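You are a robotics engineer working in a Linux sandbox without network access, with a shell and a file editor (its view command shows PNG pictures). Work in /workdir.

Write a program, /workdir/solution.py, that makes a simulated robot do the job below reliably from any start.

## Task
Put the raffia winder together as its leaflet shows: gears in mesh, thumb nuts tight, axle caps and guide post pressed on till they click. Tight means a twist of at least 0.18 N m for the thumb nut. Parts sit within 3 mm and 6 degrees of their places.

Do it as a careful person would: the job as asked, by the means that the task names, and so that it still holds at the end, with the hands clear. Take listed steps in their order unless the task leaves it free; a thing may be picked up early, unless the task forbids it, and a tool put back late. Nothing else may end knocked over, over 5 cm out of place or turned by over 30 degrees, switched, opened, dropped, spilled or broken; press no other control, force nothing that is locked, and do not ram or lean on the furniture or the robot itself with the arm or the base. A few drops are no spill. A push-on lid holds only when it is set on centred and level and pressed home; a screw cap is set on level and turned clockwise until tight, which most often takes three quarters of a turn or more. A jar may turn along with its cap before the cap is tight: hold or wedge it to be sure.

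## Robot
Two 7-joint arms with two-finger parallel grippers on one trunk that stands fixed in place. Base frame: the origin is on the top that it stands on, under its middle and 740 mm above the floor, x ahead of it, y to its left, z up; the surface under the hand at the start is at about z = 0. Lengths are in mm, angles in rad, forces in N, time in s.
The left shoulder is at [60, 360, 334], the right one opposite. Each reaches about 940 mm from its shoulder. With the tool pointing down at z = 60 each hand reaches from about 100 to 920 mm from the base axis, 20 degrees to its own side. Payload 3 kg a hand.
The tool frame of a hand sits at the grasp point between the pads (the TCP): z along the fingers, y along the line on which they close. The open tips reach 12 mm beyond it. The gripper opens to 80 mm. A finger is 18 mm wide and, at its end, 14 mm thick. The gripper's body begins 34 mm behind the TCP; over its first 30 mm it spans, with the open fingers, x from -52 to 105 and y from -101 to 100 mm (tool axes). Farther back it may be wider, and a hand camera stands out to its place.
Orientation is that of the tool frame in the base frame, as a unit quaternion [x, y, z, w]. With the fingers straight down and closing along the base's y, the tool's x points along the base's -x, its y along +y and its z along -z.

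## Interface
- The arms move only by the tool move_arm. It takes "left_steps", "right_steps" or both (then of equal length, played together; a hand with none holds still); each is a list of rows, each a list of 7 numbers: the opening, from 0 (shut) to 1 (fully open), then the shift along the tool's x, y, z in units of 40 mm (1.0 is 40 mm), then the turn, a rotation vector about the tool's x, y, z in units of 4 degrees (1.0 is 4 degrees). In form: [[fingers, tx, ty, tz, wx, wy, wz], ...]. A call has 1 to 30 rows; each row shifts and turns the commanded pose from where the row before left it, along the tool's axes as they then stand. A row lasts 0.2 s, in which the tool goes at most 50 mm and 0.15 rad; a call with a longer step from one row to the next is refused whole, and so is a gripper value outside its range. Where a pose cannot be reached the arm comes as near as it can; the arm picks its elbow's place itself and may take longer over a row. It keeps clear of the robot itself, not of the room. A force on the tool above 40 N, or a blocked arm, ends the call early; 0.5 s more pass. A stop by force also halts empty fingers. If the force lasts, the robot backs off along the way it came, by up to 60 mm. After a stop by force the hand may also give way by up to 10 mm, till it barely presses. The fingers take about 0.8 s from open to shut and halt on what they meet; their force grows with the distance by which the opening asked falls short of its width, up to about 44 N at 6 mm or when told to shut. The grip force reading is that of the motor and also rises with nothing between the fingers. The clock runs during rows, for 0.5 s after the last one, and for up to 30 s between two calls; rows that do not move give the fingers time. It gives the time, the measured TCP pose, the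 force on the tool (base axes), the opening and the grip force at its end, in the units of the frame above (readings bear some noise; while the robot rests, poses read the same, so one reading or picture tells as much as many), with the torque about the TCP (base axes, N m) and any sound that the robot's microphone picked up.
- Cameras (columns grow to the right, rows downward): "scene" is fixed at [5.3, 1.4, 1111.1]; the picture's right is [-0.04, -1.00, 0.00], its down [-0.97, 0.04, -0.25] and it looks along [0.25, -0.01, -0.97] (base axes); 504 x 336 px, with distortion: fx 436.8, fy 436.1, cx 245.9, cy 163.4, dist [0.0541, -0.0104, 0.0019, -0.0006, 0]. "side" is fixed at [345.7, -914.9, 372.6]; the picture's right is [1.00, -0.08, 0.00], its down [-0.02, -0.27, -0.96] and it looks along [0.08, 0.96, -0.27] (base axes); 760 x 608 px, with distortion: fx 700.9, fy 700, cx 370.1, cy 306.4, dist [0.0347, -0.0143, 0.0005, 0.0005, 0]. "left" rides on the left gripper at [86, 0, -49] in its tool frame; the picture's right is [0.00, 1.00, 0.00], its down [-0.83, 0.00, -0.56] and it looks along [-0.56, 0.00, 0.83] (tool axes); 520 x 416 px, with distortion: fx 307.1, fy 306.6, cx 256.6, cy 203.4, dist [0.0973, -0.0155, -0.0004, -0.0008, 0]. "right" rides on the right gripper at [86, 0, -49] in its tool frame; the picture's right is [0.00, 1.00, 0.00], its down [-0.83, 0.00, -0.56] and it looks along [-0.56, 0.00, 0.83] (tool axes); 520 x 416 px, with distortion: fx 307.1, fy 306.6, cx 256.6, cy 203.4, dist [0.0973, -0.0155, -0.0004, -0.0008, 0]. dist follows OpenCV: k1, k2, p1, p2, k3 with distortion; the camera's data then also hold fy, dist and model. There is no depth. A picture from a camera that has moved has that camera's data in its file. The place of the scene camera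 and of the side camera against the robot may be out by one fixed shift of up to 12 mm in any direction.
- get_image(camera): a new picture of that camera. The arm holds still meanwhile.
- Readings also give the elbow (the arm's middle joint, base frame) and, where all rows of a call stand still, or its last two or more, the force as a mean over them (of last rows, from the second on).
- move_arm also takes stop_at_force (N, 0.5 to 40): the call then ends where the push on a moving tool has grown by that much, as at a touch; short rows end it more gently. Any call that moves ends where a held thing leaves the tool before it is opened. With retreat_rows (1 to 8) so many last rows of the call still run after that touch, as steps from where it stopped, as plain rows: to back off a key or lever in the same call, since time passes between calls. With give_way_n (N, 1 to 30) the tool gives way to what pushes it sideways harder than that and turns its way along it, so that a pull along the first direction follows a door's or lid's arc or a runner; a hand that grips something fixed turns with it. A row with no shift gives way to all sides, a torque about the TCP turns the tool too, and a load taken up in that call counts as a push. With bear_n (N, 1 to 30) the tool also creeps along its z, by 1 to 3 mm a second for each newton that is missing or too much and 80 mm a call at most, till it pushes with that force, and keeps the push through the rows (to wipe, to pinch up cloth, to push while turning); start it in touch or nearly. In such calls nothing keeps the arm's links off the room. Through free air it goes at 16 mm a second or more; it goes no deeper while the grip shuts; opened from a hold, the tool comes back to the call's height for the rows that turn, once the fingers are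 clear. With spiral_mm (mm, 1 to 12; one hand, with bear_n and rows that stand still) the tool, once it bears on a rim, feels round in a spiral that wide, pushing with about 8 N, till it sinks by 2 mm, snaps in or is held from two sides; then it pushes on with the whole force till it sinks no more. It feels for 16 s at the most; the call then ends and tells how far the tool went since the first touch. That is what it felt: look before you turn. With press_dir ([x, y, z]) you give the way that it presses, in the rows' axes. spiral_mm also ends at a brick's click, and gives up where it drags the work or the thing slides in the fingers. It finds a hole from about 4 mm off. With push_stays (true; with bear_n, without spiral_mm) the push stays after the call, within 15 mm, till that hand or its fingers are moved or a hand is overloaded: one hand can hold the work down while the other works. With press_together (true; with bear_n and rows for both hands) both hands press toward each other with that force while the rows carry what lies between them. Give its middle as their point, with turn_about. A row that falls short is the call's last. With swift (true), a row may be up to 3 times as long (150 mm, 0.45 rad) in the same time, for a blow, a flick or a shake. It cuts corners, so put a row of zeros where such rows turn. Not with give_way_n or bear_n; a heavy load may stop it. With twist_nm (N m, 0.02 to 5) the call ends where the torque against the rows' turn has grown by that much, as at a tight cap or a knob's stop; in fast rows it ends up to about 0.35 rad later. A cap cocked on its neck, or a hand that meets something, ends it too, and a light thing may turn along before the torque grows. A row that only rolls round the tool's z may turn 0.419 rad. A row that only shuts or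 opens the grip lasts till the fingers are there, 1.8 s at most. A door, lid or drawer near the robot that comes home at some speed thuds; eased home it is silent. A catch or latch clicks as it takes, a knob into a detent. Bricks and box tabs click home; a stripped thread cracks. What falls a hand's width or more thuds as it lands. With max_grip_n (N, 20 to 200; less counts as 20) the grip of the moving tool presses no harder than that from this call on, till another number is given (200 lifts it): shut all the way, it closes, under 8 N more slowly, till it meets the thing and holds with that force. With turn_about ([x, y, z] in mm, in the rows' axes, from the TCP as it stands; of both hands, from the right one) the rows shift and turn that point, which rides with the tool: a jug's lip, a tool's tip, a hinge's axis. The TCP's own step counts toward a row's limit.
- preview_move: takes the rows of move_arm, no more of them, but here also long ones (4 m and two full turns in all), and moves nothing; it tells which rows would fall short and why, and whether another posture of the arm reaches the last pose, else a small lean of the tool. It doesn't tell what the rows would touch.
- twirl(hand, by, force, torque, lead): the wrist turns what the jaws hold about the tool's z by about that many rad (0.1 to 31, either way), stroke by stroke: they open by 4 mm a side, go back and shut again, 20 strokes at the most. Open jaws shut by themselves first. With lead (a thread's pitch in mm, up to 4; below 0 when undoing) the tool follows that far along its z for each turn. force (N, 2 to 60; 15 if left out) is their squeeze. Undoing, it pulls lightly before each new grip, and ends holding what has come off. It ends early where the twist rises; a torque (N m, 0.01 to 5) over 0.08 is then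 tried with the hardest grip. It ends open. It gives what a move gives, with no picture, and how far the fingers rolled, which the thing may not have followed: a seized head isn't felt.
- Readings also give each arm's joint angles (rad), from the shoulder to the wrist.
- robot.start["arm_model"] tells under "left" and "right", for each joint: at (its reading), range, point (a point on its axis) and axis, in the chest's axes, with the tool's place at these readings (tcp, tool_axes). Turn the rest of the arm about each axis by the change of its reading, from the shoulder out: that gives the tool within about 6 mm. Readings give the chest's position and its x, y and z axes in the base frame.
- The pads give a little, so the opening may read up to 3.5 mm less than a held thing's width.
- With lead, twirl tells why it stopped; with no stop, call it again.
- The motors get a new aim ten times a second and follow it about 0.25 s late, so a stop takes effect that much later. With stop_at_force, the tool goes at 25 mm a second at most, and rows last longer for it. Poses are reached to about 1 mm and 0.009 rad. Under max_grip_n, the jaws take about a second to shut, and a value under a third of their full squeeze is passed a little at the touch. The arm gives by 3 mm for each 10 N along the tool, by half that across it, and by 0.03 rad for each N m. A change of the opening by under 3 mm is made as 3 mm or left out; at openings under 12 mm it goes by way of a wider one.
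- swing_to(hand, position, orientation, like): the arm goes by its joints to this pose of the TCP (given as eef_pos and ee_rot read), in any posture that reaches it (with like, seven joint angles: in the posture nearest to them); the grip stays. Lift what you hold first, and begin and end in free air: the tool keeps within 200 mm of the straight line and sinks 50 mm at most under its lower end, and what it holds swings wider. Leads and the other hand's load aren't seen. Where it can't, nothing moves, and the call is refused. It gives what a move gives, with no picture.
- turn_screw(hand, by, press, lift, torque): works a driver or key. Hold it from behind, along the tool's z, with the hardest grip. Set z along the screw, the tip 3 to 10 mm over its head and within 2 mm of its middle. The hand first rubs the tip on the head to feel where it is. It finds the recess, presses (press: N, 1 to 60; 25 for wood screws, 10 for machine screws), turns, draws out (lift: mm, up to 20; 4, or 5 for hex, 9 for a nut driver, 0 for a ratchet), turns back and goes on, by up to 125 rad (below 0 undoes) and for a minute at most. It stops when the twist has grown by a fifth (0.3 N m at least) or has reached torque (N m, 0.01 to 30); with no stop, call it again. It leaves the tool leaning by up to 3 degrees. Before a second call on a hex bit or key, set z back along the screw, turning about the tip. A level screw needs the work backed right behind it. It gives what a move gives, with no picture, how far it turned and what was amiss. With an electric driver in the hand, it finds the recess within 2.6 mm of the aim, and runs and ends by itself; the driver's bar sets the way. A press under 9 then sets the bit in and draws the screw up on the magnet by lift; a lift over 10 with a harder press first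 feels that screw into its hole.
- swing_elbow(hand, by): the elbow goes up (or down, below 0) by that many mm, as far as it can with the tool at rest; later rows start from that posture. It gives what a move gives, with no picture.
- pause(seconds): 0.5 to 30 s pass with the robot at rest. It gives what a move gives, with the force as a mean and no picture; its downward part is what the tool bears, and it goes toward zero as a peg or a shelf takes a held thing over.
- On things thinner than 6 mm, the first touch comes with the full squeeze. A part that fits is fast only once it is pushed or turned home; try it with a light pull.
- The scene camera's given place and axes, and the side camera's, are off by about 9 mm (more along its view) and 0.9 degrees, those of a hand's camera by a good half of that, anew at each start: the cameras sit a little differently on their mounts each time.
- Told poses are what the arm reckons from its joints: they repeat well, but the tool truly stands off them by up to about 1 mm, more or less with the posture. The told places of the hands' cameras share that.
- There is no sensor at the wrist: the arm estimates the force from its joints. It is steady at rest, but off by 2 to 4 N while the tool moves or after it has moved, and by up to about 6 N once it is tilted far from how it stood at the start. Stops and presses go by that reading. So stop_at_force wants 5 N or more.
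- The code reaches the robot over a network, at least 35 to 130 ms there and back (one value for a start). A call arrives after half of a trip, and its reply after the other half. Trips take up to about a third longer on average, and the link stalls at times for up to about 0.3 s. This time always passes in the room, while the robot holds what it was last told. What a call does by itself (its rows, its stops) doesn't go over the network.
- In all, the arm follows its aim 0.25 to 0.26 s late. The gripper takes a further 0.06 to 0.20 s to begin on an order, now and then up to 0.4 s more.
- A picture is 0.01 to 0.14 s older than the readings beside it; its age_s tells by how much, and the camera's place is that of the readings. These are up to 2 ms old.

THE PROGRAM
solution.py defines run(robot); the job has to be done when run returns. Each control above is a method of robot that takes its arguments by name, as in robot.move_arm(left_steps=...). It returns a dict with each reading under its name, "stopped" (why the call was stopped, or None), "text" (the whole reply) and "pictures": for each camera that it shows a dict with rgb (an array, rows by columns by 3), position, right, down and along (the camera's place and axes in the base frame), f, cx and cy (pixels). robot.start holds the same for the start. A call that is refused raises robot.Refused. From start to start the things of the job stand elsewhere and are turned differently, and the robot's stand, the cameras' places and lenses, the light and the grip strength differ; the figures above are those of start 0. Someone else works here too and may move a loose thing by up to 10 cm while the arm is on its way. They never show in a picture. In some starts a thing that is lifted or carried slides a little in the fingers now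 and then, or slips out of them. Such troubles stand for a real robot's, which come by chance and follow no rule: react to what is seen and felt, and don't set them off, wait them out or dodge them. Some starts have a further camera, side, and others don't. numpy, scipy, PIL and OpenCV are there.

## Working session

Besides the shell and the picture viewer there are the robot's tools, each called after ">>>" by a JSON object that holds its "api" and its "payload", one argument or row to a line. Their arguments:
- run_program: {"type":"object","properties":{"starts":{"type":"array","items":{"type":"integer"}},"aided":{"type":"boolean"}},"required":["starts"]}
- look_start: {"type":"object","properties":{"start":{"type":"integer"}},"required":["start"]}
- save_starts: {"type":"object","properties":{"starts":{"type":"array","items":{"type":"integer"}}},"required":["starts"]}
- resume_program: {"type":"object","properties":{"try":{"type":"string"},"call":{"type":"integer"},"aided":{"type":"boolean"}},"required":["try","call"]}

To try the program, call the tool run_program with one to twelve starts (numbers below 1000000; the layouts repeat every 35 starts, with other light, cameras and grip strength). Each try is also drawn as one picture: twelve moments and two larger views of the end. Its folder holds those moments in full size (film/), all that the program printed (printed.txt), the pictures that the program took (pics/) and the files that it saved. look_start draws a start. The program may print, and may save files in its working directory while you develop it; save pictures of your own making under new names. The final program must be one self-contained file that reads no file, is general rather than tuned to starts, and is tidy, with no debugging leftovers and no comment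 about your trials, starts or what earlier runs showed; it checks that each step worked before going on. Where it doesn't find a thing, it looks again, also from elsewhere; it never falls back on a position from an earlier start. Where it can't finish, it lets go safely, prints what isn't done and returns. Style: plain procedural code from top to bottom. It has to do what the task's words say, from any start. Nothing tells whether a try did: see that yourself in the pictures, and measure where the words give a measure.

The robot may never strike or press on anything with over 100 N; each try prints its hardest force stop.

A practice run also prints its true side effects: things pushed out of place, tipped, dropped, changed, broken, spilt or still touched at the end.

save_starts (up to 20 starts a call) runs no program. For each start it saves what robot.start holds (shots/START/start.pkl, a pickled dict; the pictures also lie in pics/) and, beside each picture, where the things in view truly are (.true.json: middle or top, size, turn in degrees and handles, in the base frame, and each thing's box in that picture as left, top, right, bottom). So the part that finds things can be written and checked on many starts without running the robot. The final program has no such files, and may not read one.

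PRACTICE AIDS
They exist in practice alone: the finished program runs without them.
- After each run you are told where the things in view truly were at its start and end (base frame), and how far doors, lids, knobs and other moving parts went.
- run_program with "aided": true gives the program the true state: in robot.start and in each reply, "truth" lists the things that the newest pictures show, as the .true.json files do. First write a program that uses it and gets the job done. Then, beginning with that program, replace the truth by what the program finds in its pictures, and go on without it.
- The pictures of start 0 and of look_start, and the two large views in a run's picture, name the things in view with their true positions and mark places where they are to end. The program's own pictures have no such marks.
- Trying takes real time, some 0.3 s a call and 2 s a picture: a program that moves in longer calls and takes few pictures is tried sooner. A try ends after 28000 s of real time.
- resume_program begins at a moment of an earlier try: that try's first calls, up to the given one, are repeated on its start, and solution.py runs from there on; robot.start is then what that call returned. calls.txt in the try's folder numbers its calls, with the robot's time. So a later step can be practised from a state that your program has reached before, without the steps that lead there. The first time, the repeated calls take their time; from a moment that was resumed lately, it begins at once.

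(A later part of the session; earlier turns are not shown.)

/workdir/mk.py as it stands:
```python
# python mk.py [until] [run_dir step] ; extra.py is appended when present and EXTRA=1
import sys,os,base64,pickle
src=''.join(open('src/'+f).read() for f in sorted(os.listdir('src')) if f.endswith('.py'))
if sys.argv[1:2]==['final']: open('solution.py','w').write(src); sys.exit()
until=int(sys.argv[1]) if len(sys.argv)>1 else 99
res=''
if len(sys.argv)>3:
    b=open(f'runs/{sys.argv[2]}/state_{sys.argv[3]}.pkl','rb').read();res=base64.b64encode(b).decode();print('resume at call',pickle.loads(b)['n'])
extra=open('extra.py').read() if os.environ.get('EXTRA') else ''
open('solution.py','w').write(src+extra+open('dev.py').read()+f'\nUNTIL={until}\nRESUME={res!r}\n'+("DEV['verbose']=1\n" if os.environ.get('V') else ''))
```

>>> {"api": "run_program", "payload": {
  "starts": [105,109,116,126,131,132,134,135,136,137,139,141]
}}

```text
start 105: the program ran to its end; ended at 1050 s after 503 calls; force stops 0; side effects: none; picture: runs/039_start105/film.png
truly, at the start (base frame, mm): brass bush middle [229.0, -190.0, 5.0], turned 81.0 degrees; brass bush middle [347.0, 362.0, 5.0], turned 159.0 degrees; brass bush middle [308.0, -293.0, 5.0], turned -148.0 degrees; large gear middle [498.0, -368.0, 20.0], turned -146.0 degrees; small gear middle [231.0, -357.0, 20.0], turned -77.0 degrees; middle gear middle [374.0, -377.0, 9.0], turned 19.0 degrees; pillar middle [137.0, 217.0, 14.0], turned -54.0 degrees; pillar middle [178.0, 302.0, 14.0], turned -158.0 degrees; gear guard middle [500.0, 65.0, 15.0], turned -90.0 degrees; hand wheel middle [252.0, -92.0, 20.0], turned 174.0 degrees; reel middle [488.0, 344.0, 27.0], turned 20.0 degrees; card core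 middle [85.0, 220.0, 24.0], turned -173.0 degrees; top flange middle [216.0, 163.0, 9.0], turned -141.0 degrees; small raffia spool middle [179.0, 431.0, 25.0], turned -76.0 degrees; thumb nut middle [244.0, 78.0, 7.0], turned -33.0 degrees; thumb nut middle [393.0, -236.0, 7.0], turned 96.0 degrees
truly, at the end (base frame, mm): brass bush middle [385.0, 24.0, 23.0], turned 52.0 degrees; brass bush middle [385.0, 63.0, 23.0], turned 114.0 degrees; brass bush middle [385.0, -30.0, 23.0], turned -110.0 degrees; large gear middle [385.0, -30.0, 48.0], turned -89.0 degrees; small gear middle [385.0, 63.0, 48.0], turned -87.0 degrees; middle gear middle [385.0, 24.0, 37.0], turned -93.0 degrees; pillar middle [385.0, 117.0, 32.0], turned 68.0 degrees; pillar middle [385.0, -93.0, 32.0], turned 160.0 degrees; gear guard middle [384.0, 12.0, 49.0], turned -90.0 degrees; hand wheel middle [385.0, -30.0, 74.0], turned -89.0 degrees; reel middle [385.0, 63.0, 80.0], turned 94.0 degrees; card core middle [384.0, 63.0, 83.0], turned 141.0 degrees; top flange middle [385.0, 63.0, 115.0], turned 174.0 degrees; small raffia spool middle [385.0, 213.0, 43.0], turned -106.0 degrees; thumb nut middle [385.0, 117.0, 59.0], turned 36.0 degrees; thumb nut middle [385.0, -93.0, 59.0], turned 150.0 degrees
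The winder is put together.

start 109: the program ran to its end; ended at 991 s after 466 calls; force stops 0; side effects: none; picture: runs/039_start109/film.png
truly, at the start (base frame, mm): brass bush middle [369.0, 218.0, 5.0], turned -5.0 degrees; brass bush middle [456.0, -49.0, 5.0], turned -37.0 degrees; brass bush middle [144.0, -4.0, 5.0], turned -153.0 degrees; large gear middle [208.0, -262.0, 20.0], turned 115.0 degrees; small gear middle [273.0, -371.0, 20.0], turned -153.0 degrees; middle gear middle [132.0, -115.0, 9.0], turned 7.0 degrees; pillar middle [202.0, 36.0, 14.0], turned 149.0 degrees; pillar middle [448.0, -159.0, 14.0], turned 74.0 degrees; gear guard middle [500.0, -35.0, 15.0], turned -90.0 degrees; hand wheel middle [602.0, -347.0, 20.0], turned -68.0 degrees; reel middle [287.0, 367.0, 27.0], turned 14.0 degrees; card core middle [258.0, -37.0, 24.0], turned 151.0 degrees; top flange middle [394.0, 319.0, 9.0], turned -95.0 degrees; small raffia spool middle [445.0, 218.0, 25.0], turned -154.0 degrees; thumb nut middle [481.0, -343.0, 7.0], turned 82.0 degrees; thumb nut middle [455.0, -279.0, 7.0], turned -85.0 degrees
truly, at the end (base frame, mm): brass bush middle [385.0, -76.0, 23.0], turned 143.0 degrees; brass bush middle [385.0, -130.0, 23.0], turned -172.0 degrees; brass bush middle [385.0, -37.0, 23.0], turned -128.0 degrees; large gear middle [385.0, -130.0, 48.0], turned 179.0 degrees; small gear middle [385.0, -37.0, 48.0], turned -95.0 degrees; middle gear middle [385.0, -76.0, 37.0], turned -21.0 degrees; pillar middle [385.0, 17.0, 32.0], turned 149.0 degrees; pillar middle [385.0, -192.0, 32.0], turned 126.0 degrees; gear guard middle [385.0, -88.0, 49.0], turned -90.0 degrees; hand wheel middle [385.0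, -131.0, 74.0], turned -91.0 degrees; reel middle [386.0, -37.0, 80.0], turned -5.0 degrees; card core middle [386.0, -37.0, 83.0], turned 121.0 degrees; top flange middle [385.0, -37.0, 115.0], turned -126.0 degrees; small raffia spool middle [385.0, 113.0, 43.0], turned -169.0 degrees; thumb nut middle [385.0, -193.0, 59.0], turned 157.0 degrees; thumb nut middle [385.0, 17.0, 59.0], turned 10.0 degrees
Looking for it again: the bush slipped from the fingers.
Looking for it again: the nut slipped from the fingers.
The winder is put together.

start 116: the program ran to its end; ended at 1236 s after 569 calls; force stops 0; side effects: none; picture: runs/039_start116/film.png
truly, at the start (base frame, mm): brass bush middle [339.0, 275.0, 5.0], turned -151.0 degrees; brass bush middle [316.0, 140.0, 5.0], turned 86.0 degrees; brass bush middle [449.0, -37.0, 5.0], turned -128.0 degrees; large gear middle [156.0, -230.0, 20.0], turned -35.0 degrees; small gear middle [222.0, -48.0, 20.0], turned 140.0 degrees; middle gear middle [261.0, -214.0, 9.0], turned 44.0 degrees; pillar middle [301.0, 11.0, 14.0], turned -36.0 degrees; pillar middle [279.0, -101.0, 14.0], turned 149.0 degrees; gear guard middle [500.0, -85.0, 15.0], turned -90.0 degrees; hand wheel middle [435.0, -361.0, 20.0], turned 100.0 degrees; reel middle [332.0, 204.0, 27.0], turned 33.0 degrees; card core middle [109.0, -44.0, 24.0], turned -97.0 degrees; top flange middle [515.0, 248.0, 9.0], turned -26.0 degrees; small raffia spool middle [341.0, 353.0, 25.0], turned 167.0 degrees; thumb nut middle [538.0, -502.0, 7.0], turned -121.0 degrees; thumb nut middle [501.0, -453.0, 7.0], turned -111.0 degrees
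truly, at the end (base frame, mm): brass bush middle [385.0, -126.0, 23.0], turned -151.0 degrees; brass bush middle [385.0, -87.0, 23.0], turned 95.0 degrees; brass bush middle [385.0, -180.0, 23.0], turned -68.0 degrees; large gear middle [385.0, -180.0, 48.0], turned -5.0 degrees; small gear middle [385.0, -87.0, 48.0], turned 81.0 degrees; middle gear middle [385.0, -126.0, 37.0], turned 4.0 degrees; pillar middle [385.0, -33.0, 32.0], turned -66.0 degrees; pillar middle [385.0, -243.0, 32.0], turned -144.0 degrees; gear guard middle [385.0, -137.0, 49.0], turned -90.0 degrees; hand wheel middle [384.0, -180.0, 74.0], turned -94.0 degrees; reel middle [385.0, -87.0, 80.0], turned 81.0 degrees; card core middle [384.0, -87.0, 83.0], turned -127.0 degrees; top flange middle [385.0, -87.0, 115.0], turned -71.0 degrees; small raffia spool middle [384.0, 63.0, 43.0], turned 137.0 degrees; thumb nut middle [385.0, -33.0, 59.0], turned -18.0 degrees; thumb nut middle [385.0, -243.0, 59.0], turned -44.0 degrees
Looking for it again: the middle gear slipped from the fingers.
Looking for it again: the nut slipped from the fingers.
Looking for it again: the post slipped from the fingers.
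The winder is put together.

start 126: the program ran to its end; ended at 1139 s after 413 calls; force stops 0; side effects: none; picture: runs/039_start126/film.png
truly, at the start (base frame, mm): brass bush middle [355.0, 216.0, 5.0], turned 28.0 degrees; brass bush middle [218.0, -313.0, 5.0], turned 96.0 degrees; brass bush middle [233.0, -58.0, 5.0], turned -12.0 degrees; large gear middle [103.0, -214.0, 20.0], turned -65.0 degrees; small gear middle [242.0, -112.0, 20.0], turned -18.0 degrees; middle gear middle [206.0, -498.0, 9.0], turned -65.0 degrees; pillar middle [226.0, 252.0, 14.0], turned -47.0 degrees; pillar middle [96.0, 67.0, 14.0], turned 19.0 degrees; gear guard middle [450.0, -85.0, 15.0], turned -90.0 degrees; hand wheel middle [475.0, -376.0, 20.0], turned 28.0 degrees; reel middle [289.0, 164.0, 27.0], turned 20.0 degrees; card core middle [282.0, 364.0, 24.0], turned 48.0 degrees; top flange middle [393.0, 325.0, 9.0], turned -155.0 degrees; small raffia spool middle [437.0, 169.0, 25.0], turned 132.0 degrees; thumb nut middle [292.0, -305.0, 7.0], turned -78.0 degrees; thumb nut middle [250.0, -412.0, 7.0], turned -62.0 degrees
truly, at the end (base frame, mm): brass bush middle [335.0, -87.0, 23.0], turned -34.0 degrees; brass bush middle [335.0, -180.0, 23.0], turned 109.0 degrees; brass bush middle [335.0, -126.0, 23.0], turned 52.0 degrees; large gear middle [335.0, -180.0, 48.0], turned -83.0 degrees; small gear middle [335.0, -87.0, 48.0], turned 102.0 degrees; middle gear middle [335.0, -126.0, 37.0], turned 37.0 degrees; pillar middle [335.0, -243.0, 32.0], turned -52.0 degrees; pillar middle [335.0, -33.0, 32.0], turned -71.0 degrees; gear guard middle [336.0, -137.0, 49.0], turned -90.0 degrees; hand wheel middle [475.0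, -376.0, 20.0], turned 28.0 degrees; reel middle [289.0, 164.0, 27.0], turned 20.0 degrees; card core middle [282.0, 364.0, 24.0], turned 48.0 degrees; top flange middle [393.0, 325.0, 9.0], turned -155.0 degrees; small raffia spool middle [437.0, 169.0, 25.0], turned 132.0 degrees; thumb nut middle [335.0, -243.0, 59.0], turned -53.0 degrees; thumb nut middle [335.0, -33.0, 59.0], turned 35.0 degrees
Stopped: the nut does not get tight. Not fitted: wheel, reel, core, flange, cap, cap, spool, post

start 131: the program ran to its end; ended at 906 s after 447 calls; force stops 0; side effects: none; picture: runs/039_start131/film.png
truly, at the start (base frame, mm): brass bush middle [302.0, -143.0, 5.0], turned 114.0 degrees; brass bush middle [459.0, 32.0, 5.0], turned -27.0 degrees; brass bush middle [374.0, 306.0, 5.0], turned 165.0 degrees; large gear middle [142.0, 45.0, 20.0], turned -64.0 degrees; small gear middle [260.0, 202.0, 20.0], turned 47.0 degrees; middle gear middle [298.0, 84.0, 9.0], turned 75.0 degrees; pillar middle [314.0, 200.0, 14.0], turned -151.0 degrees; pillar middle [472.0, 309.0, 14.0], turned 89.0 degrees; gear guard middle [500.0, 65.0, 15.0], turned -90.0 degrees; hand wheel middle [436.0, -216.0, 20.0], turned 14.0 degrees; reel middle [319.0, 373.0, 27.0], turned -173.0 degrees; card core middle [310.0, 506.0, 24.0], turned 142.0 degrees; top flange middle [156.0, 151.0, 9.0], turned -135.0 degrees; small raffia spool middle [174.0, 253.0, 25.0], turned 21.0 degrees; thumb nut middle [334.0, -216.0, 7.0], turned -108.0 degrees; thumb nut middle [159.0, -46.0, 7.0], turned -167.0 degrees
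truly, at the end (base frame, mm): brass bush middle [385.0, 63.0, 23.0], turned 120.0 degrees; brass bush middle [385.0, -30.0, 23.0], turned -61.0 degrees; brass bush middle [385.0, 24.0, 23.0], turned 140.0 degrees; large gear middle [385.0, -30.0, 48.0], turned 0.0 degrees; small gear middle [385.0, 63.0, 48.0], turned 89.0 degrees; middle gear middle [385.0, 24.0, 37.0], turned 45.0 degrees; pillar middle [385.0, 117.0, 32.0], turned -106.0 degrees; pillar middle [385.0, -93.0, 32.0], turned 131.0 degrees; gear guard middle [385.0, 12.0, 49.0], turned -90.0 degrees; hand wheel middle [385.0, -30.0, 74.0], turned -90.0 degrees; reel middle [385.0, 63.0, 80.0], turned -179.0 degrees; card core middle [385.0, 64.0, 83.0], turned 37.0 degrees; top flange middle [385.0, 63.0, 115.0], turned -119.0 degrees; small raffia spool middle [385.0, 213.0, 43.0], turned 22.0 degrees; thumb nut middle [385.0, 117.0, 59.0], turned -72.0 degrees; thumb nut middle [385.0, -93.0, 59.0], turned 141.0 degrees
The winder is put together.

start 132: the program ran to its end; ended at 1123 s after 574 calls; force stops 0; side effects: none; picture: runs/039_start132/film.png
truly, at the start (base frame, mm): brass bush middle [461.0, 71.0, 5.0], turned -17.0 degrees; brass bush middle [110.0, 84.0, 5.0], turned 106.0 degrees; brass bush middle [479.0, -100.0, 5.0], turned -171.0 degrees; large gear middle [418.0, -273.0, 20.0], turned -22.0 degrees; small gear middle [144.0, -168.0, 20.0], turned -153.0 degrees; middle gear middle [271.0, 93.0, 9.0], turned 93.0 degrees; pillar middle [477.0, 318.0, 14.0], turned -102.0 degrees; pillar middle [318.0, 36.0, 14.0], turned 80.0 degrees; gear guard middle [500.0, 65.0, 15.0], turned -90.0 degrees; hand wheel middle [130.0, -57.0, 20.0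], turned 159.0 degrees; reel middle [316.0, 281.0, 27.0], turned -39.0 degrees; card core middle [97.0, 223.0, 24.0], turned -165.0 degrees; top flange middle [180.0, 144.0, 9.0], turned 111.0 degrees; small raffia spool middle [365.0, 410.0, 25.0], turned -57.0 degrees; thumb nut middle [281.0, 168.0, 7.0], turned 167.0 degrees; thumb nut middle [429.0, -153.0, 7.0], turned 112.0 degrees
truly, at the end (base frame, mm): brass bush middle [385.0, -30.0, 23.0], turned 116.0 degrees; brass bush middle [385.0, 24.0, 23.0], turned 52.0 degrees; brass bush middle [385.0, 63.0, 23.0], turned -156.0 degrees; large gear middle [385.0, -30.0, 48.0], turned 8.0 degrees; small gear middle [385.0, 63.0, 48.0], turned -66.0 degrees; middle gear middle [385.0, 24.0, 37.0], turned -13.0 degrees; pillar middle [385.0, 117.0, 32.0], turned -161.0 degrees; pillar middle [385.0, -93.0, 32.0], turned 21.0 degrees; gear guard middle [384.0, 13.0, 49.0], turned -90.0 degrees; hand wheel middle [385.0, -30.0, 74.0], turned -81.0 degrees; reel middle [385.0, 63.0, 80.0], turned -64.0 degrees; card core middle [386.0, 63.0, 83.0], turned -180.0 degrees; top flange middle [385.0, 63.0, 115.0], turned 95.0 degrees; small raffia spool middle [579.0, 372.0, 25.0], turned -35.0 degrees; thumb nut middle [385.0, -93.0, 59.0], turned -135.0 degrees; thumb nut middle [385.0, 117.0, 59.0], turned 135.0 degrees
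Looking for it again: the spool slipped from the fingers.
Stopped: no spool is to be seen. Not fitted: spool, post

start 134: the program ran to its end; ended at 948 s after 461 calls; force stops 0; side effects: none; picture: runs/039_start134/film.png
truly, at the start (base frame, mm): brass bush middle [298.0, 149.0, 5.0], turned -153.0 degrees; brass bush middle [470.0, -131.0, 5.0], turned 3.0 degrees; brass bush middle [449.0, 73.0, 5.0], turned 126.0 degrees; large gear middle [143.0, -195.0, 20.0], turned -4.0 degrees; small gear middle [240.0, -106.0, 20.0], turned -161.0 degrees; middle gear middle [214.0, 20.0, 9.0], turned 15.0 degrees; pillar middle [297.0, 272.0, 14.0], turned 10.0 degrees; pillar middle [276.0, 9.0, 14.0], turned 159.0 degrees; gear guard middle [500.0, 15.0, 15.0], turned -90.0 degrees; hand wheel middle [350.0, -408.0, 20.0], turned -174.0 degrees; reel middle [458.0, 339.0, 27.0], turned -93.0 degrees; card core middle [229.0, 210.0, 24.0], turned 109.0 degrees; top flange middle [281.0, 377.0, 9.0], turned 99.0 degrees; small raffia spool middle [468.0, 470.0, 25.0], turned -127.0 degrees; thumb nut middle [417.0, -337.0, 7.0], turned 15.0 degrees; thumb nut middle [411.0, -267.0, 7.0], turned 114.0 degrees
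truly, at the end (base frame, mm): brass bush middle [385.0, 13.0, 23.0], turned 160.0 degrees; brass bush middle [385.0, -80.0, 23.0], turned 23.0 degrees; brass bush middle [385.0, -26.0, 23.0], turned 50.0 degrees; large gear middle [385.0, -80.0, 48.0], turned -5.0 degrees; small gear middle [385.0, 13.0, 48.0], turned -103.0 degrees; middle gear middle [385.0, -26.0, 37.0], turned 7.0 degrees; pillar middle [386.0, -143.0, 32.0], turned 11.0 degrees; pillar middle [385.0, 68.0, 32.0], turned 99.0 degrees; gear guard middle [385.0, -38.0, 49.0], turned -90.0 degrees; hand wheel middle [385.0, -80.0, 74.0], turned -95.0 degrees; reel middle [385.0, 13.0, 80.0], turned -105.0 degrees; card core middle [385.0, 14.0, 83.0], turned 94.0 degrees; top flange middle [385.0, 13.0, 115.0], turned 54.0 degrees; small raffia spool middle [384.0, 164.0, 43.0], turned -157.0 degrees; thumb nut middle [385.0, 67.0, 59.0], turned 109.0 degrees; thumb nut middle [385.0, -143.0, 59.0], turned 76.0 degrees
The winder is put together.

start 135: the program ran to its end; ended at 1111 s after 505 calls; force stops 0; side effects: none; picture: runs/039_start135/film.png
truly, at the start (base frame, mm): brass bush middle [228.0, 164.0, 5.0], turned -114.0 degrees; brass bush middle [477.0, -57.0, 5.0], turned 64.0 degrees; brass bush middle [301.0, -37.0, 5.0], turned 142.0 degrees; large gear middle [120.0, -90.0, 20.0], turned 98.0 degrees; small gear middle [250.0, 428.0, 20.0], turned -58.0 degrees; middle gear middle [397.0, -170.0, 9.0], turned 17.0 degrees; pillar middle [341.0, 399.0, 14.0], turned -116.0 degrees; pillar middle [515.0, 455.0, 14.0], turned -76.0 degrees; gear guard middle [500.0, 165.0, 15.0], turned -90.0 degrees; hand wheel middle [180.0, 19.0, 20.0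], turned 91.0 degrees; reel middle [296.0, 165.0, 27.0], turned 6.0 degrees; card core middle [556.0, 518.0, 24.0], turned 73.0 degrees; top flange middle [407.0, 401.0, 9.0], turned -15.0 degrees; small raffia spool middle [351.0, 498.0, 25.0], turned 135.0 degrees; thumb nut middle [302.0, -124.0, 7.0], turned -103.0 degrees; thumb nut middle [120.0, -232.0, 7.0], turned -110.0 degrees
truly, at the end (base frame, mm): brass bush middle [385.0, 70.0, 23.0], turned -112.0 degrees; brass bush middle [385.0, 124.0, 23.0], turned 34.0 degrees; brass bush middle [385.0, 163.0, 23.0], turned -120.0 degrees; large gear middle [385.0, 70.0, 48.0], turned -175.0 degrees; small gear middle [385.0, 163.0, 48.0], turned -83.0 degrees; middle gear middle [385.0, 124.0, 37.0], turned 17.0 degrees; pillar middle [385.0, 8.0, 32.0], turned -160.0 degrees; pillar middle [385.0, 218.0, 32.0], turned -38.0 degrees; gear guard middle [385.0, 113.0, 49.0], turned -90.0 degrees; hand wheel middle [385.0, 71.0, 74.0], turned -85.0 degrees; reel middle [385.0, 164.0, 80.0], turned 6.0 degrees; card core middle [384.0, 164.0, 83.0], turned -152.0 degrees; top flange middle [385.0, 163.0, 115.0], turned 0.0 degrees; small raffia spool middle [385.0, 313.0, 43.0], turned 134.0 degrees; thumb nut middle [385.0, 7.0, 59.0], turned -123.0 degrees; thumb nut middle [385.0, 217.0, 59.0], turned -93.0 degrees
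Looking for it again: the core slipped from the fingers.
The winder is put together.

start 136: the program ran to its end; ended at 1047 s after 486 calls; force stops 1, the hardest at 40 N; side effects: none; picture: runs/039_start136/film.png
truly, at the start (base frame, mm): brass bush middle [257.0, 235.0, 5.0], turned -78.0 degrees; brass bush middle [290.0, -335.0, 5.0], turned 112.0 degrees; brass bush middle [502.0, 112.0, 5.0], turned 126.0 degrees; large gear middle [98.0, -221.0, 20.0], turned -56.0 degrees; small gear middle [281.0, -148.0, 20.0], turned 35.0 degrees; middle gear middle [464.0, -324.0, 9.0], turned 103.0 degrees; pillar middle [234.0, -23.0, 14.0], turned 113.0 degrees; pillar middle [293.0, -45.0, 14.0], turned -155.0 degrees; gear guard middle [500.0, -35.0, 15.0], turned -90.0 degrees; hand wheel middle [233.0, -484.0, 20.0], turned -168.0 degrees; reel middle [477.0, 401.0, 27.0], turned 50.0 degrees; card core middle [179.0, 196.0, 24.0], turned -52.0 degrees; top flange middle [344.0, 329.0, 9.0], turned -155.0 degrees; small raffia spool middle [223.0, 93.0, 25.0], turned 92.0 degrees; thumb nut middle [539.0, -345.0, 7.0], turned -75.0 degrees; thumb nut middle [451.0, -233.0, 7.0], turned -4.0 degrees
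truly, at the end (base frame, mm): brass bush middle [385.0, -37.0, 23.0], turned -91.0 degrees; brass bush middle [385.0, -76.0, 23.0], turned 52.0 degrees; brass bush middle [385.0, -130.0, 23.0], turned 97.0 degrees; large gear middle [385.0, -130.0, 48.0], turned -8.0 degrees; small gear middle [385.0, -37.0, 48.0], turned 83.0 degrees; middle gear middle [385.0, -76.0, 37.0], turned 52.0 degrees; pillar middle [385.0, 17.0, 32.0], turned 82.0 degrees; pillar middle [385.0, -193.0, 32.0], turned -95.0 degrees; gear guard middle [385.0, -87.0, 49.0], turned -90.0 degrees; hand wheel middle [385.0, -130.0, 74.0], turned -98.0 degrees; reel middle [385.0, -37.0, 80.0], turned 85.0 degrees; card core middle [385.0, -37.0, 83.0], turned -36.0 degrees; top flange middle [385.0, -37.0, 115.0], turned 159.0 degrees; small raffia spool middle [384.0, 113.0, 43.0], turned 121.0 degrees; thumb nut middle [385.0, -193.0, 59.0], turned 69.0 degrees; thumb nut middle [385.0, 17.0, 59.0], turned 75.0 degrees
The winder is put together.

start 137: the program ran to its end; ended at 684 s after 359 calls; force stops 2, the hardest at 40 N; side effects: none; picture: runs/039_start137/film.png
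truly, at the start (base frame, mm): brass bush middle [225.0, -193.0, 5.0], turned -25.0 degrees; brass bush middle [263.0, 94.0, 5.0], turned 97.0 degrees; brass bush middle [370.0, -344.0, 5.0], turned -75.0 degrees; large gear middle [344.0, -409.0, 20.0], turned 98.0 degrees; small gear middle [270.0, -72.0, 20.0], turned 84.0 degrees; middle gear middle [165.0, 110.0, 9.0], turned 155.0 degrees; pillar middle [436.0, 265.0, 14.0], turned 138.0 degrees; pillar middle [301.0, 0.0, 14.0], turned 9.0 degrees; gear guard middle [500.0, -35.0, 15.0], turned -90.0 degrees; hand wheel middle [453.0, -356.0, 20.0], turned 8.0 degrees; reel middle [328.0, 197.0, 27.0], turned -160.0 degrees; card core middle [499.0, 400.0, 24.0], turned -171.0 degrees; top flange middle [207.0, 282.0, 9.0], turned -117.0 degrees; small raffia spool middle [328.0, 313.0, 25.0], turned -3.0 degrees; thumb nut middle [216.0, -269.0, 7.0], turned 127.0 degrees; thumb nut middle [301.0, -237.0, 7.0], turned -132.0 degrees
truly, at the end (base frame, mm): brass bush middle [385.0, -130.0, 23.0], turned -92.0 degrees; brass bush middle [385.0, -37.0, 23.0], turned 54.0 degrees; brass bush middle [385.0, -76.0, 23.0], turned 96.0 degrees; large gear middle [385.0, -130.0, 48.0], turned 153.0 degrees; small gear middle [385.0, -37.0, 48.0], turned 79.0 degrees; middle gear middle [385.0, -76.0, 37.0], turned 167.0 degrees; pillar middle [436.0, 265.0, 14.0], turned 138.0 degrees; pillar middle [301.0, 0.0, 14.0], turned 9.0 degrees; gear guard middle [488.0, -35.0, 15.0], turned -89.0 degrees; hand wheel middle [453.0, -356.0, 20.0], turned 8.0 degrees; reel middle [328.0, 197.0, 27.0], turned -160.0 degrees; card core middle [499.0, 400.0, 24.0], turned -171.0 degrees; top flange middle [207.0,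 282.0, 9.0], turned -117.0 degrees; small raffia spool middle [328.0, 313.0, 25.0], turned -3.0 degrees; thumb nut middle [216.0, -269.0, 7.0], turned 127.0 degrees; thumb nut middle [301.0, -237.0, 7.0], turned -132.0 degrees
Stopped: no large gear is to be seen. Not fitted: large gear, pillar, pillar, guard, nut, nut, wheel, reel, core, flange, cap, cap, spool, post

start 139: the program ran to its end; ended at 935 s after 460 calls; force stops 0; side effects: none; picture: runs/039_start139/film.png
truly, at the start (base frame, mm): brass bush middle [88.0, 94.0, 5.0], turned 130.0 degrees; brass bush middle [233.0, -18.0, 5.0], turned -171.0 degrees; brass bush middle [320.0, -457.0, 5.0], turned -95.0 degrees; large gear middle [225.0, -354.0, 20.0], turned 83.0 degrees; small gear middle [194.0, 68.0, 20.0], turned 91.0 degrees; middle gear middle [381.0, -425.0, 9.0], turned 21.0 degrees; pillar middle [207.0, -63.0, 14.0], turned -8.0 degrees; pillar middle [256.0, -223.0, 14.0], turned -30.0 degrees; gear guard middle [500.0, -135.0, 15.0], turned -90.0 degrees; hand wheel middle [494.0, -321.0, 20.0], turned 12.0 degrees; reel middle [556.0, 92.0, 27.0], turned -81.0 degrees; card core middle [370.0, 245.0, 24.0], turned 55.0 degrees; top flange middle [541.0, 197.0, 9.0], turned 132.0 degrees; small raffia spool middle [357.0, 104.0, 25.0], turned -149.0 degrees; thumb nut middle [339.0, -564.0, 7.0], turned 11.0 degrees; thumb nut middle [512.0, -515.0, 7.0], turned 53.0 degrees
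truly, at the end (base frame, mm): brass bush middle [385.0, -230.0, 23.0], turned -39.0 degrees; brass bush middle [385.0, -137.0, 23.0], turned 154.0 degrees; brass bush middle [385.0, -176.0, 23.0], turned -156.0 degrees; large gear middle [385.0, -230.0, 48.0], turned -174.0 degrees; small gear middle [385.0, -137.0, 48.0], turned 100.0 degrees; middle gear middle [385.0, -176.0, 37.0], turned -7.0 degrees; pillar middle [385.0, -83.0, 32.0], turned -8.0 degrees; pillar middle [385.0, -293.0, 32.0], turned -4.0 degrees; gear guard middle [384.0, -188.0, 49.0], turned -90.0 degrees; hand wheel middle [385.0, -230.0, 74.0], turned -84.0 degrees; reel middle [385.0, -137.0, 80.0], turned 11.0 degrees; card core middle [384.0, -137.0, 83.0], turned 71.0 degrees; top flange middle [385.0, -137.0, 115.0], turned 91.0 degrees; small raffia spool middle [385.0, 14.0, 43.0], turned -179.0 degrees; thumb nut middle [385.0, -83.0, 59.0], turned 100.0 degrees; thumb nut middle [385.0, -293.0, 59.0], turned 97.0 degrees
The winder is put together.

start 141: the program ran to its end; ended at 1048 s after 482 calls; force stops 0; side effects: none; picture: runs/039_start141/film.png
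truly, at the start (base frame, mm): brass bush middle [261.0, -119.0, 5.0], turned -112.0 degrees; brass bush middle [261.0, 213.0, 5.0], turned -61.0 degrees; brass bush middle [450.0, -330.0, 5.0], turned 127.0 degrees; large gear middle [475.0, -460.0, 20.0], turned -127.0 degrees; small gear middle [134.0, -229.0, 20.0], turned 159.0 degrees; middle gear middle [220.0, -238.0, 9.0], turned 74.0 degrees; pillar middle [527.0, 101.0, 14.0], turned 176.0 degrees; pillar middle [465.0, 129.0, 14.0], turned -36.0 degrees; gear guard middle [450.0, -135.0, 15.0], turned -90.0 degrees; hand wheel middle [268.0, -392.0, 20.0], turned 138.0 degrees; reel middle [489.0, 217.0, 27.0], turned -169.0 degrees; card core middle [156.0, -142.0, 24.0], turned 25.0 degrees; top flange middle [224.0, 74.0, 9.0], turned 28.0 degrees; small raffia spool middle [328.0, 287.0, 25.0], turned 4.0 degrees; thumb nut middle [204.0, -79.0, 7.0], turned -71.0 degrees; thumb nut middle [460.0, -566.0, 7.0], turned -39.0 degrees
truly, at the end (base frame, mm): brass bush middle [335.0, -176.0, 23.0], turned -4.0 degrees; brass bush middle [335.0, -230.0, 23.0], turned -22.0 degrees; brass bush middle [335.0, -137.0, 23.0], turned 156.0 degrees; large gear middle [335.0, -230.0, 48.0], turned -82.0 degrees; small gear middle [335.0, -137.0, 48.0], turned 67.0 degrees; middle gear middle [335.0, -176.0, 37.0], turned 12.0 degrees; pillar middle [335.0, -292.0, 32.0], turned 173.0 degrees; pillar middle [335.0, -83.0, 32.0], turned -97.0 degrees; gear guard middle [336.0, -189.0, 49.0], turned -90.0 degrees; hand wheel middle [335.0, -230.0, 74.0], turned -82.0 degrees; reel middle [335.0, -137.0, 80.0], turned 156.0 degrees; card core middle [334.0, -136.0, 83.0], turned 69.0 degrees; top flange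 middle [335.0, -137.0, 115.0], turned 8.0 degrees; small raffia spool middle [335.0, 14.0, 43.0], turned -40.0 degrees; thumb nut middle [335.0, -293.0, 59.0], turned 16.0 degrees; thumb nut middle [335.0, -83.0, 59.0], turned 65.0 degrees
The winder is put together.
```

View /workdir/runs/039_start137/film.png

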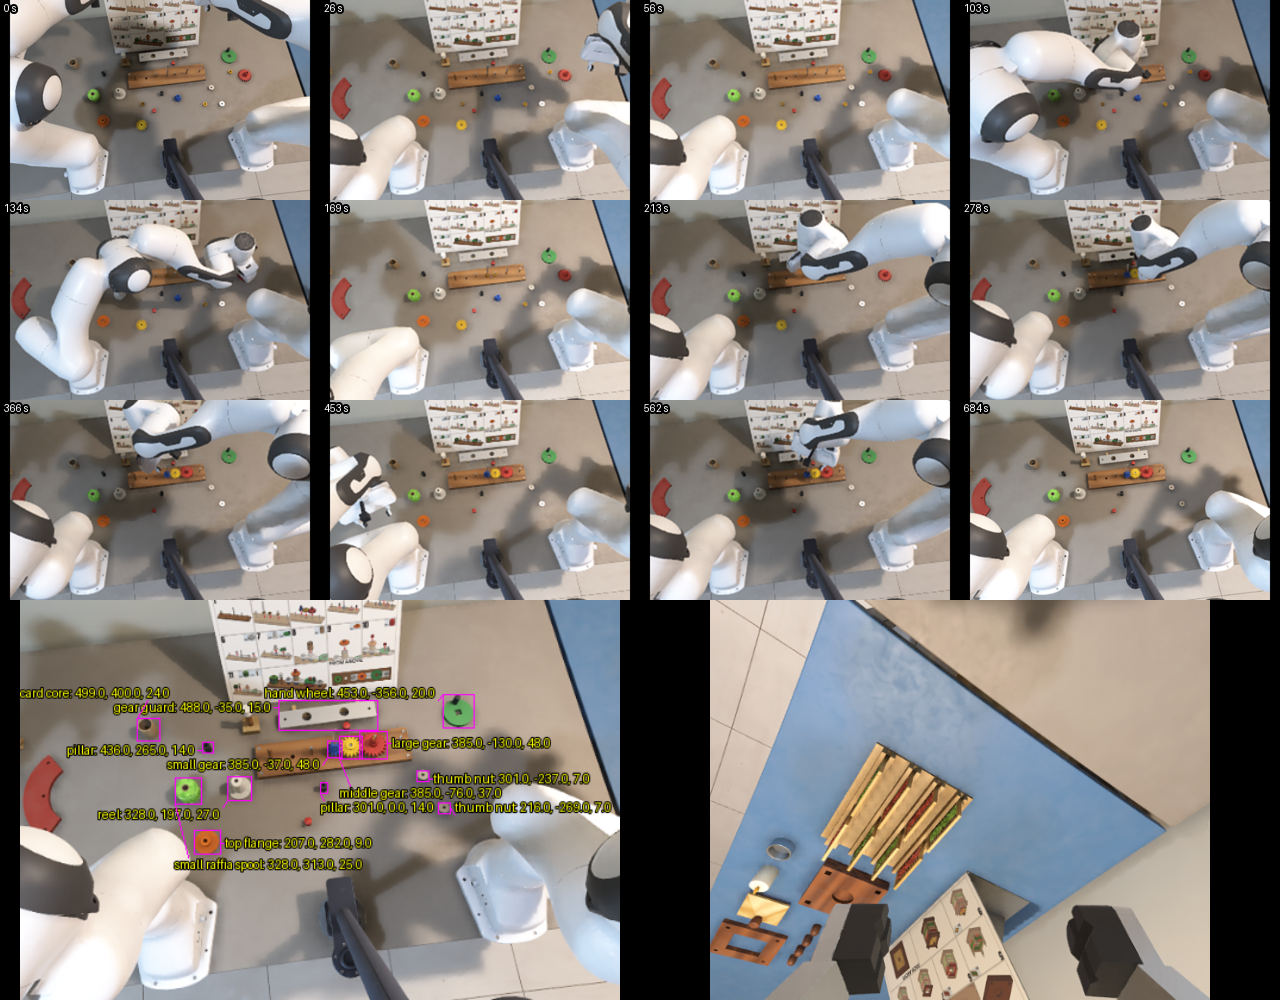

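```bash
cd /workdir; ls runs/039_start137 runs/039_start137/pics | head -30; sed -n 1,5p runs/039_start137/calls.txt | cut -c1-300; grep -n -i "stop\|force" runs/039_start137/calls.txt | cut -c1-260 | tail -40
```

```text
runs/039_start137:
calls.txt
film
film.png
pics
printed.txt
solution.py

runs/039_start137/pics:
000_left.json
000_left.png
000_right.json
000_right.png
000_scene.json
000_scene.png
000_side.json
000_side.png
006_left.json
006_left.png
009_left.json
009_left.png
013_left.json
013_left.png
019_right.json
019_right.png
023_right.json
023_right.png
026_right.json
026_right.png
030_right.json
1 0.4 s preview_move
2 4.6 s move_arm
3 4.6 s preview_move
4 7.2 s move_arm
5 7.2 s get_image
```

```bash
cd /workdir; python mk.py; ls runs/039_start137/pics | grep png | tr '\n' ' '
```

```text
000_left.png 000_right.png 000_scene.png 000_side.png 006_left.png 009_left.png 013_left.png 019_right.png 023_right.png 026_right.png 030_right.png 033_right.png 037_right.png 040_right.png 044_right.png 051_left.png 054_left.png 058_left.png 061_left.png 065_left.png 069_left.png 077_left.png 085_left.png 091_left.png 100_left.png 107_left.png 115_right.png 122_right.png 129_right.png 133_right.png 139_right.png 146_right.png 152_left.png 159_left.png 166_left.png 173_right.png 180_right.png 215_right.png 218_right.png 221_right.png 225_right.png 228_right.png 231_right.png 235_right.png 243_left.png 248_right.png 252_right.png 258_left.png 265_right.png 270_left.png 273_left.png 276_left.png 283_right.png 286_right.png 289_right.png 295_right.png 301_left.png 307_right.png 310_right.png 315_left.png 321_right.png 326_left.png 329_left.png 332_left.png 337_right.png 341_right.png 344_right.png 347_right.png 352_left.png 358_right.png 361_right.png 367_left.png 374_right.png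 379_left.png 382_left.png 385_left.png 392_right.png 
```

>>> {"api": "run_program", "payload": {
  "starts": [137,126,132],
  "aided": true
}}

```text
start 137: the program ran to its end; ended at 1499 s after 458 calls; force stops 0; side effects: none; picture: runs/040_start137/film.png
truly, at the start (base frame, mm): brass bush middle [225.0, -193.0, 5.0], turned -25.0 degrees; brass bush middle [263.0, 94.0, 5.0], turned 97.0 degrees; brass bush middle [370.0, -344.0, 5.0], turned -75.0 degrees; large gear middle [344.0, -409.0, 20.0], turned 98.0 degrees; small gear middle [270.0, -72.0, 20.0], turned 84.0 degrees; middle gear middle [165.0, 110.0, 9.0], turned 155.0 degrees; pillar middle [436.0, 265.0, 14.0], turned 138.0 degrees; pillar middle [301.0, 0.0, 14.0], turned 9.0 degrees; gear guard middle [500.0, -35.0, 15.0], turned -90.0 degrees; hand wheel middle [453.0, -356.0, 20.0], turned 8.0 degrees; reel middle [328.0, 197.0, 27.0], turned -160.0 degrees; card core middle [499.0, 400.0, 24.0], turned -171.0 degrees; top flange middle [207.0, 282.0, 9.0], turned -117.0 degrees; small raffia spool middle [328.0, 313.0, 25.0], turned -3.0 degrees; thumb nut middle [216.0, -269.0, 7.0], turned 127.0 degrees; thumb nut middle [301.0, -237.0, 7.0], turned -132.0 degrees
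truly, at the end (base frame, mm): brass bush middle [385.0, -130.0, 23.0], turned -98.0 degrees; brass bush middle [385.0, -37.0, 23.0], turned 53.0 degrees; brass bush middle [385.0, -76.0, 23.0], turned 95.0 degrees; large gear middle [385.0, -130.0, 48.0], turned -172.0 degrees; small gear middle [385.0, -37.0, 48.0], turned 106.0 degrees; middle gear middle [385.0, -76.0, 37.0], turned 171.0 degrees; pillar middle [385.0, 17.0, 32.0], turned 141.0 degrees; pillar middle [385.0, -193.0, 32.0], turned -144.0 degrees; gear guard middle [479.0, -4.0, 15.0], turned -102.0 degrees; hand wheel middle [453.0, -356.0, 20.0], turned 8.0 degrees; reel middle [328.0, 197.0, 27.0], turned -160.0 degrees; card core middle [499.0, 400.0, 24.0], turned -171.0 degrees; top flange middle [207.0, 282.0, 9.0], turned -117.0 degrees; small raffia spool middle [328.0, 313.0, 25.0], turned -3.0 degrees; thumb nut middle [216.0, -269.0, 7.0], turned 127.0 degrees; thumb nut middle [301.0, -237.0, 7.0], turned -132.0 degrees
Looking for it again: the pillar slipped from the fingers.
Stopped: the guard does not stay in the fingers. Not fitted: guard, nut, nut, wheel, reel, core, flange, cap, cap, spool, post

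start 126: the program ran to its end; ended at 1200 s after 516 calls; force stops 2, the hardest at 45 N; side effects: none; picture: runs/040_start126/film.png
truly, at the start (base frame, mm): brass bush middle [355.0, 216.0, 5.0], turned 28.0 degrees; brass bush middle [218.0, -313.0, 5.0], turned 96.0 degrees; brass bush middle [233.0, -58.0, 5.0], turned -12.0 degrees; large gear middle [103.0, -214.0, 20.0], turned -65.0 degrees; small gear middle [242.0, -112.0, 20.0], turned -18.0 degrees; middle gear middle [206.0, -498.0, 9.0], turned -65.0 degrees; pillar middle [226.0, 252.0, 14.0], turned -47.0 degrees; pillar middle [96.0, 67.0, 14.0], turned 19.0 degrees; gear guard middle [450.0, -85.0, 15.0], turned -90.0 degrees; hand wheel middle [475.0, -376.0, 20.0], turned 28.0 degrees; reel middle [289.0, 164.0, 27.0], turned 20.0 degrees; card core middle [282.0, 364.0, 24.0], turned 48.0 degrees; top flange middle [393.0, 325.0, 9.0], turned -155.0 degrees; small raffia spool middle [437.0, 169.0, 25.0], turned 132.0 degrees; thumb nut middle [292.0, -305.0, 7.0], turned -78.0 degrees; thumb nut middle [250.0, -412.0, 7.0], turned -62.0 degrees
truly, at the end (base frame, mm): brass bush middle [335.0, -87.0, 23.0], turned -41.0 degrees; brass bush middle [335.0, -180.0, 23.0], turned 112.0 degrees; brass bush middle [335.0, -126.0, 23.0], turned 54.0 degrees; large gear middle [335.0, -180.0, 48.0], turned -86.0 degrees; small gear middle [335.0, -87.0, 48.0], turned 94.0 degrees; middle gear middle [335.0, -126.0, 37.0], turned 40.0 degrees; pillar middle [335.0, -243.0, 32.0], turned -59.0 degrees; pillar middle [335.0, -33.0, 32.0], turned -70.0 degrees; gear guard middle [335.0, -137.0, 49.0], turned -90.0 degrees; hand wheel middle [335.0, -179.0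, 74.0], turned -86.0 degrees; reel middle [335.0, -87.0, 80.0], turned 3.0 degrees; card core middle [336.0, -88.0, 83.0], turned 2.0 degrees; top flange middle [335.0, -87.0, 115.0], turned 159.0 degrees; small raffia spool middle [334.0, 62.0, 43.0], turned 72.0 degrees; thumb nut middle [335.0, -243.0, 59.0], turned -53.0 degrees; thumb nut middle [335.0, -33.0, 59.0], turned 32.0 degrees
The winder is put together.

start 132: the program ran to its end; ended at 1329 s after 571 calls; force stops 1, the hardest at 40 N; side effects: none; picture: runs/040_start132/film.png
truly, at the start (base frame, mm): brass bush middle [461.0, 71.0, 5.0], turned -17.0 degrees; brass bush middle [110.0, 84.0, 5.0], turned 106.0 degrees; brass bush middle [479.0, -100.0, 5.0], turned -171.0 degrees; large gear middle [418.0, -273.0, 20.0], turned -22.0 degrees; small gear middle [144.0, -168.0, 20.0], turned -153.0 degrees; middle gear middle [271.0, 93.0, 9.0], turned 93.0 degrees; pillar middle [477.0, 318.0, 14.0], turned -102.0 degrees; pillar middle [318.0, 36.0, 14.0], turned 80.0 degrees; gear guard middle [500.0, 65.0, 15.0], turned -90.0 degrees; hand wheel middle [130.0, -57.0, 20.0], turned 159.0 degrees; reel middle [316.0, 281.0, 27.0], turned -39.0 degrees; card core middle [97.0, 223.0, 24.0], turned -165.0 degrees; top flange middle [180.0, 144.0, 9.0], turned 111.0 degrees; small raffia spool middle [365.0, 410.0, 25.0], turned -57.0 degrees; thumb nut middle [281.0, 168.0, 7.0], turned 167.0 degrees; thumb nut middle [429.0, -153.0, 7.0], turned 112.0 degrees
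truly, at the end (base frame, mm): brass bush middle [385.0, -30.0, 23.0], turned -156.0 degrees; brass bush middle [385.0, 24.0, 23.0], turned -8.0 degrees; brass bush middle [385.0, 63.0, 23.0], turned -105.0 degrees; large gear middle [385.0, -30.0, 48.0], turned 3.0 degrees; small gear middle [385.0, 63.0, 48.0], turned -92.0 degrees; middle gear middle [385.0, 24.0, 37.0], turned 66.0 degrees; pillar middle [385.0, 117.0, 32.0], turned 141.0 degrees; pillar middle [385.0, -93.0, 32.0], turned 22.0 degrees; gear guard middle [386.0, 12.0, 49.0], turned -90.0 degrees; hand wheel middle [385.0, -30.0, 74.0], turned -87.0 degrees; reel middle [385.0, 63.0, 80.0], turned -3.0 degrees; card core middle [385.0, 63.0, 83.0], turned -29.0 degrees; top flange middle [385.0, 63.0, 115.0], turned 95.0 degrees; small raffia spool middle [384.0, 213.0, 43.0], turned -88.0 degrees; thumb nut middle [385.0, 117.0, 59.0], turned 89.0 degrees; thumb nut middle [385.0, -93.0, 59.0], turned 89.0 degrees
Looking for it again: the bush slipped from the fingers.
Looking for it again: the nut slipped from the fingers.
The winder is put together.
```

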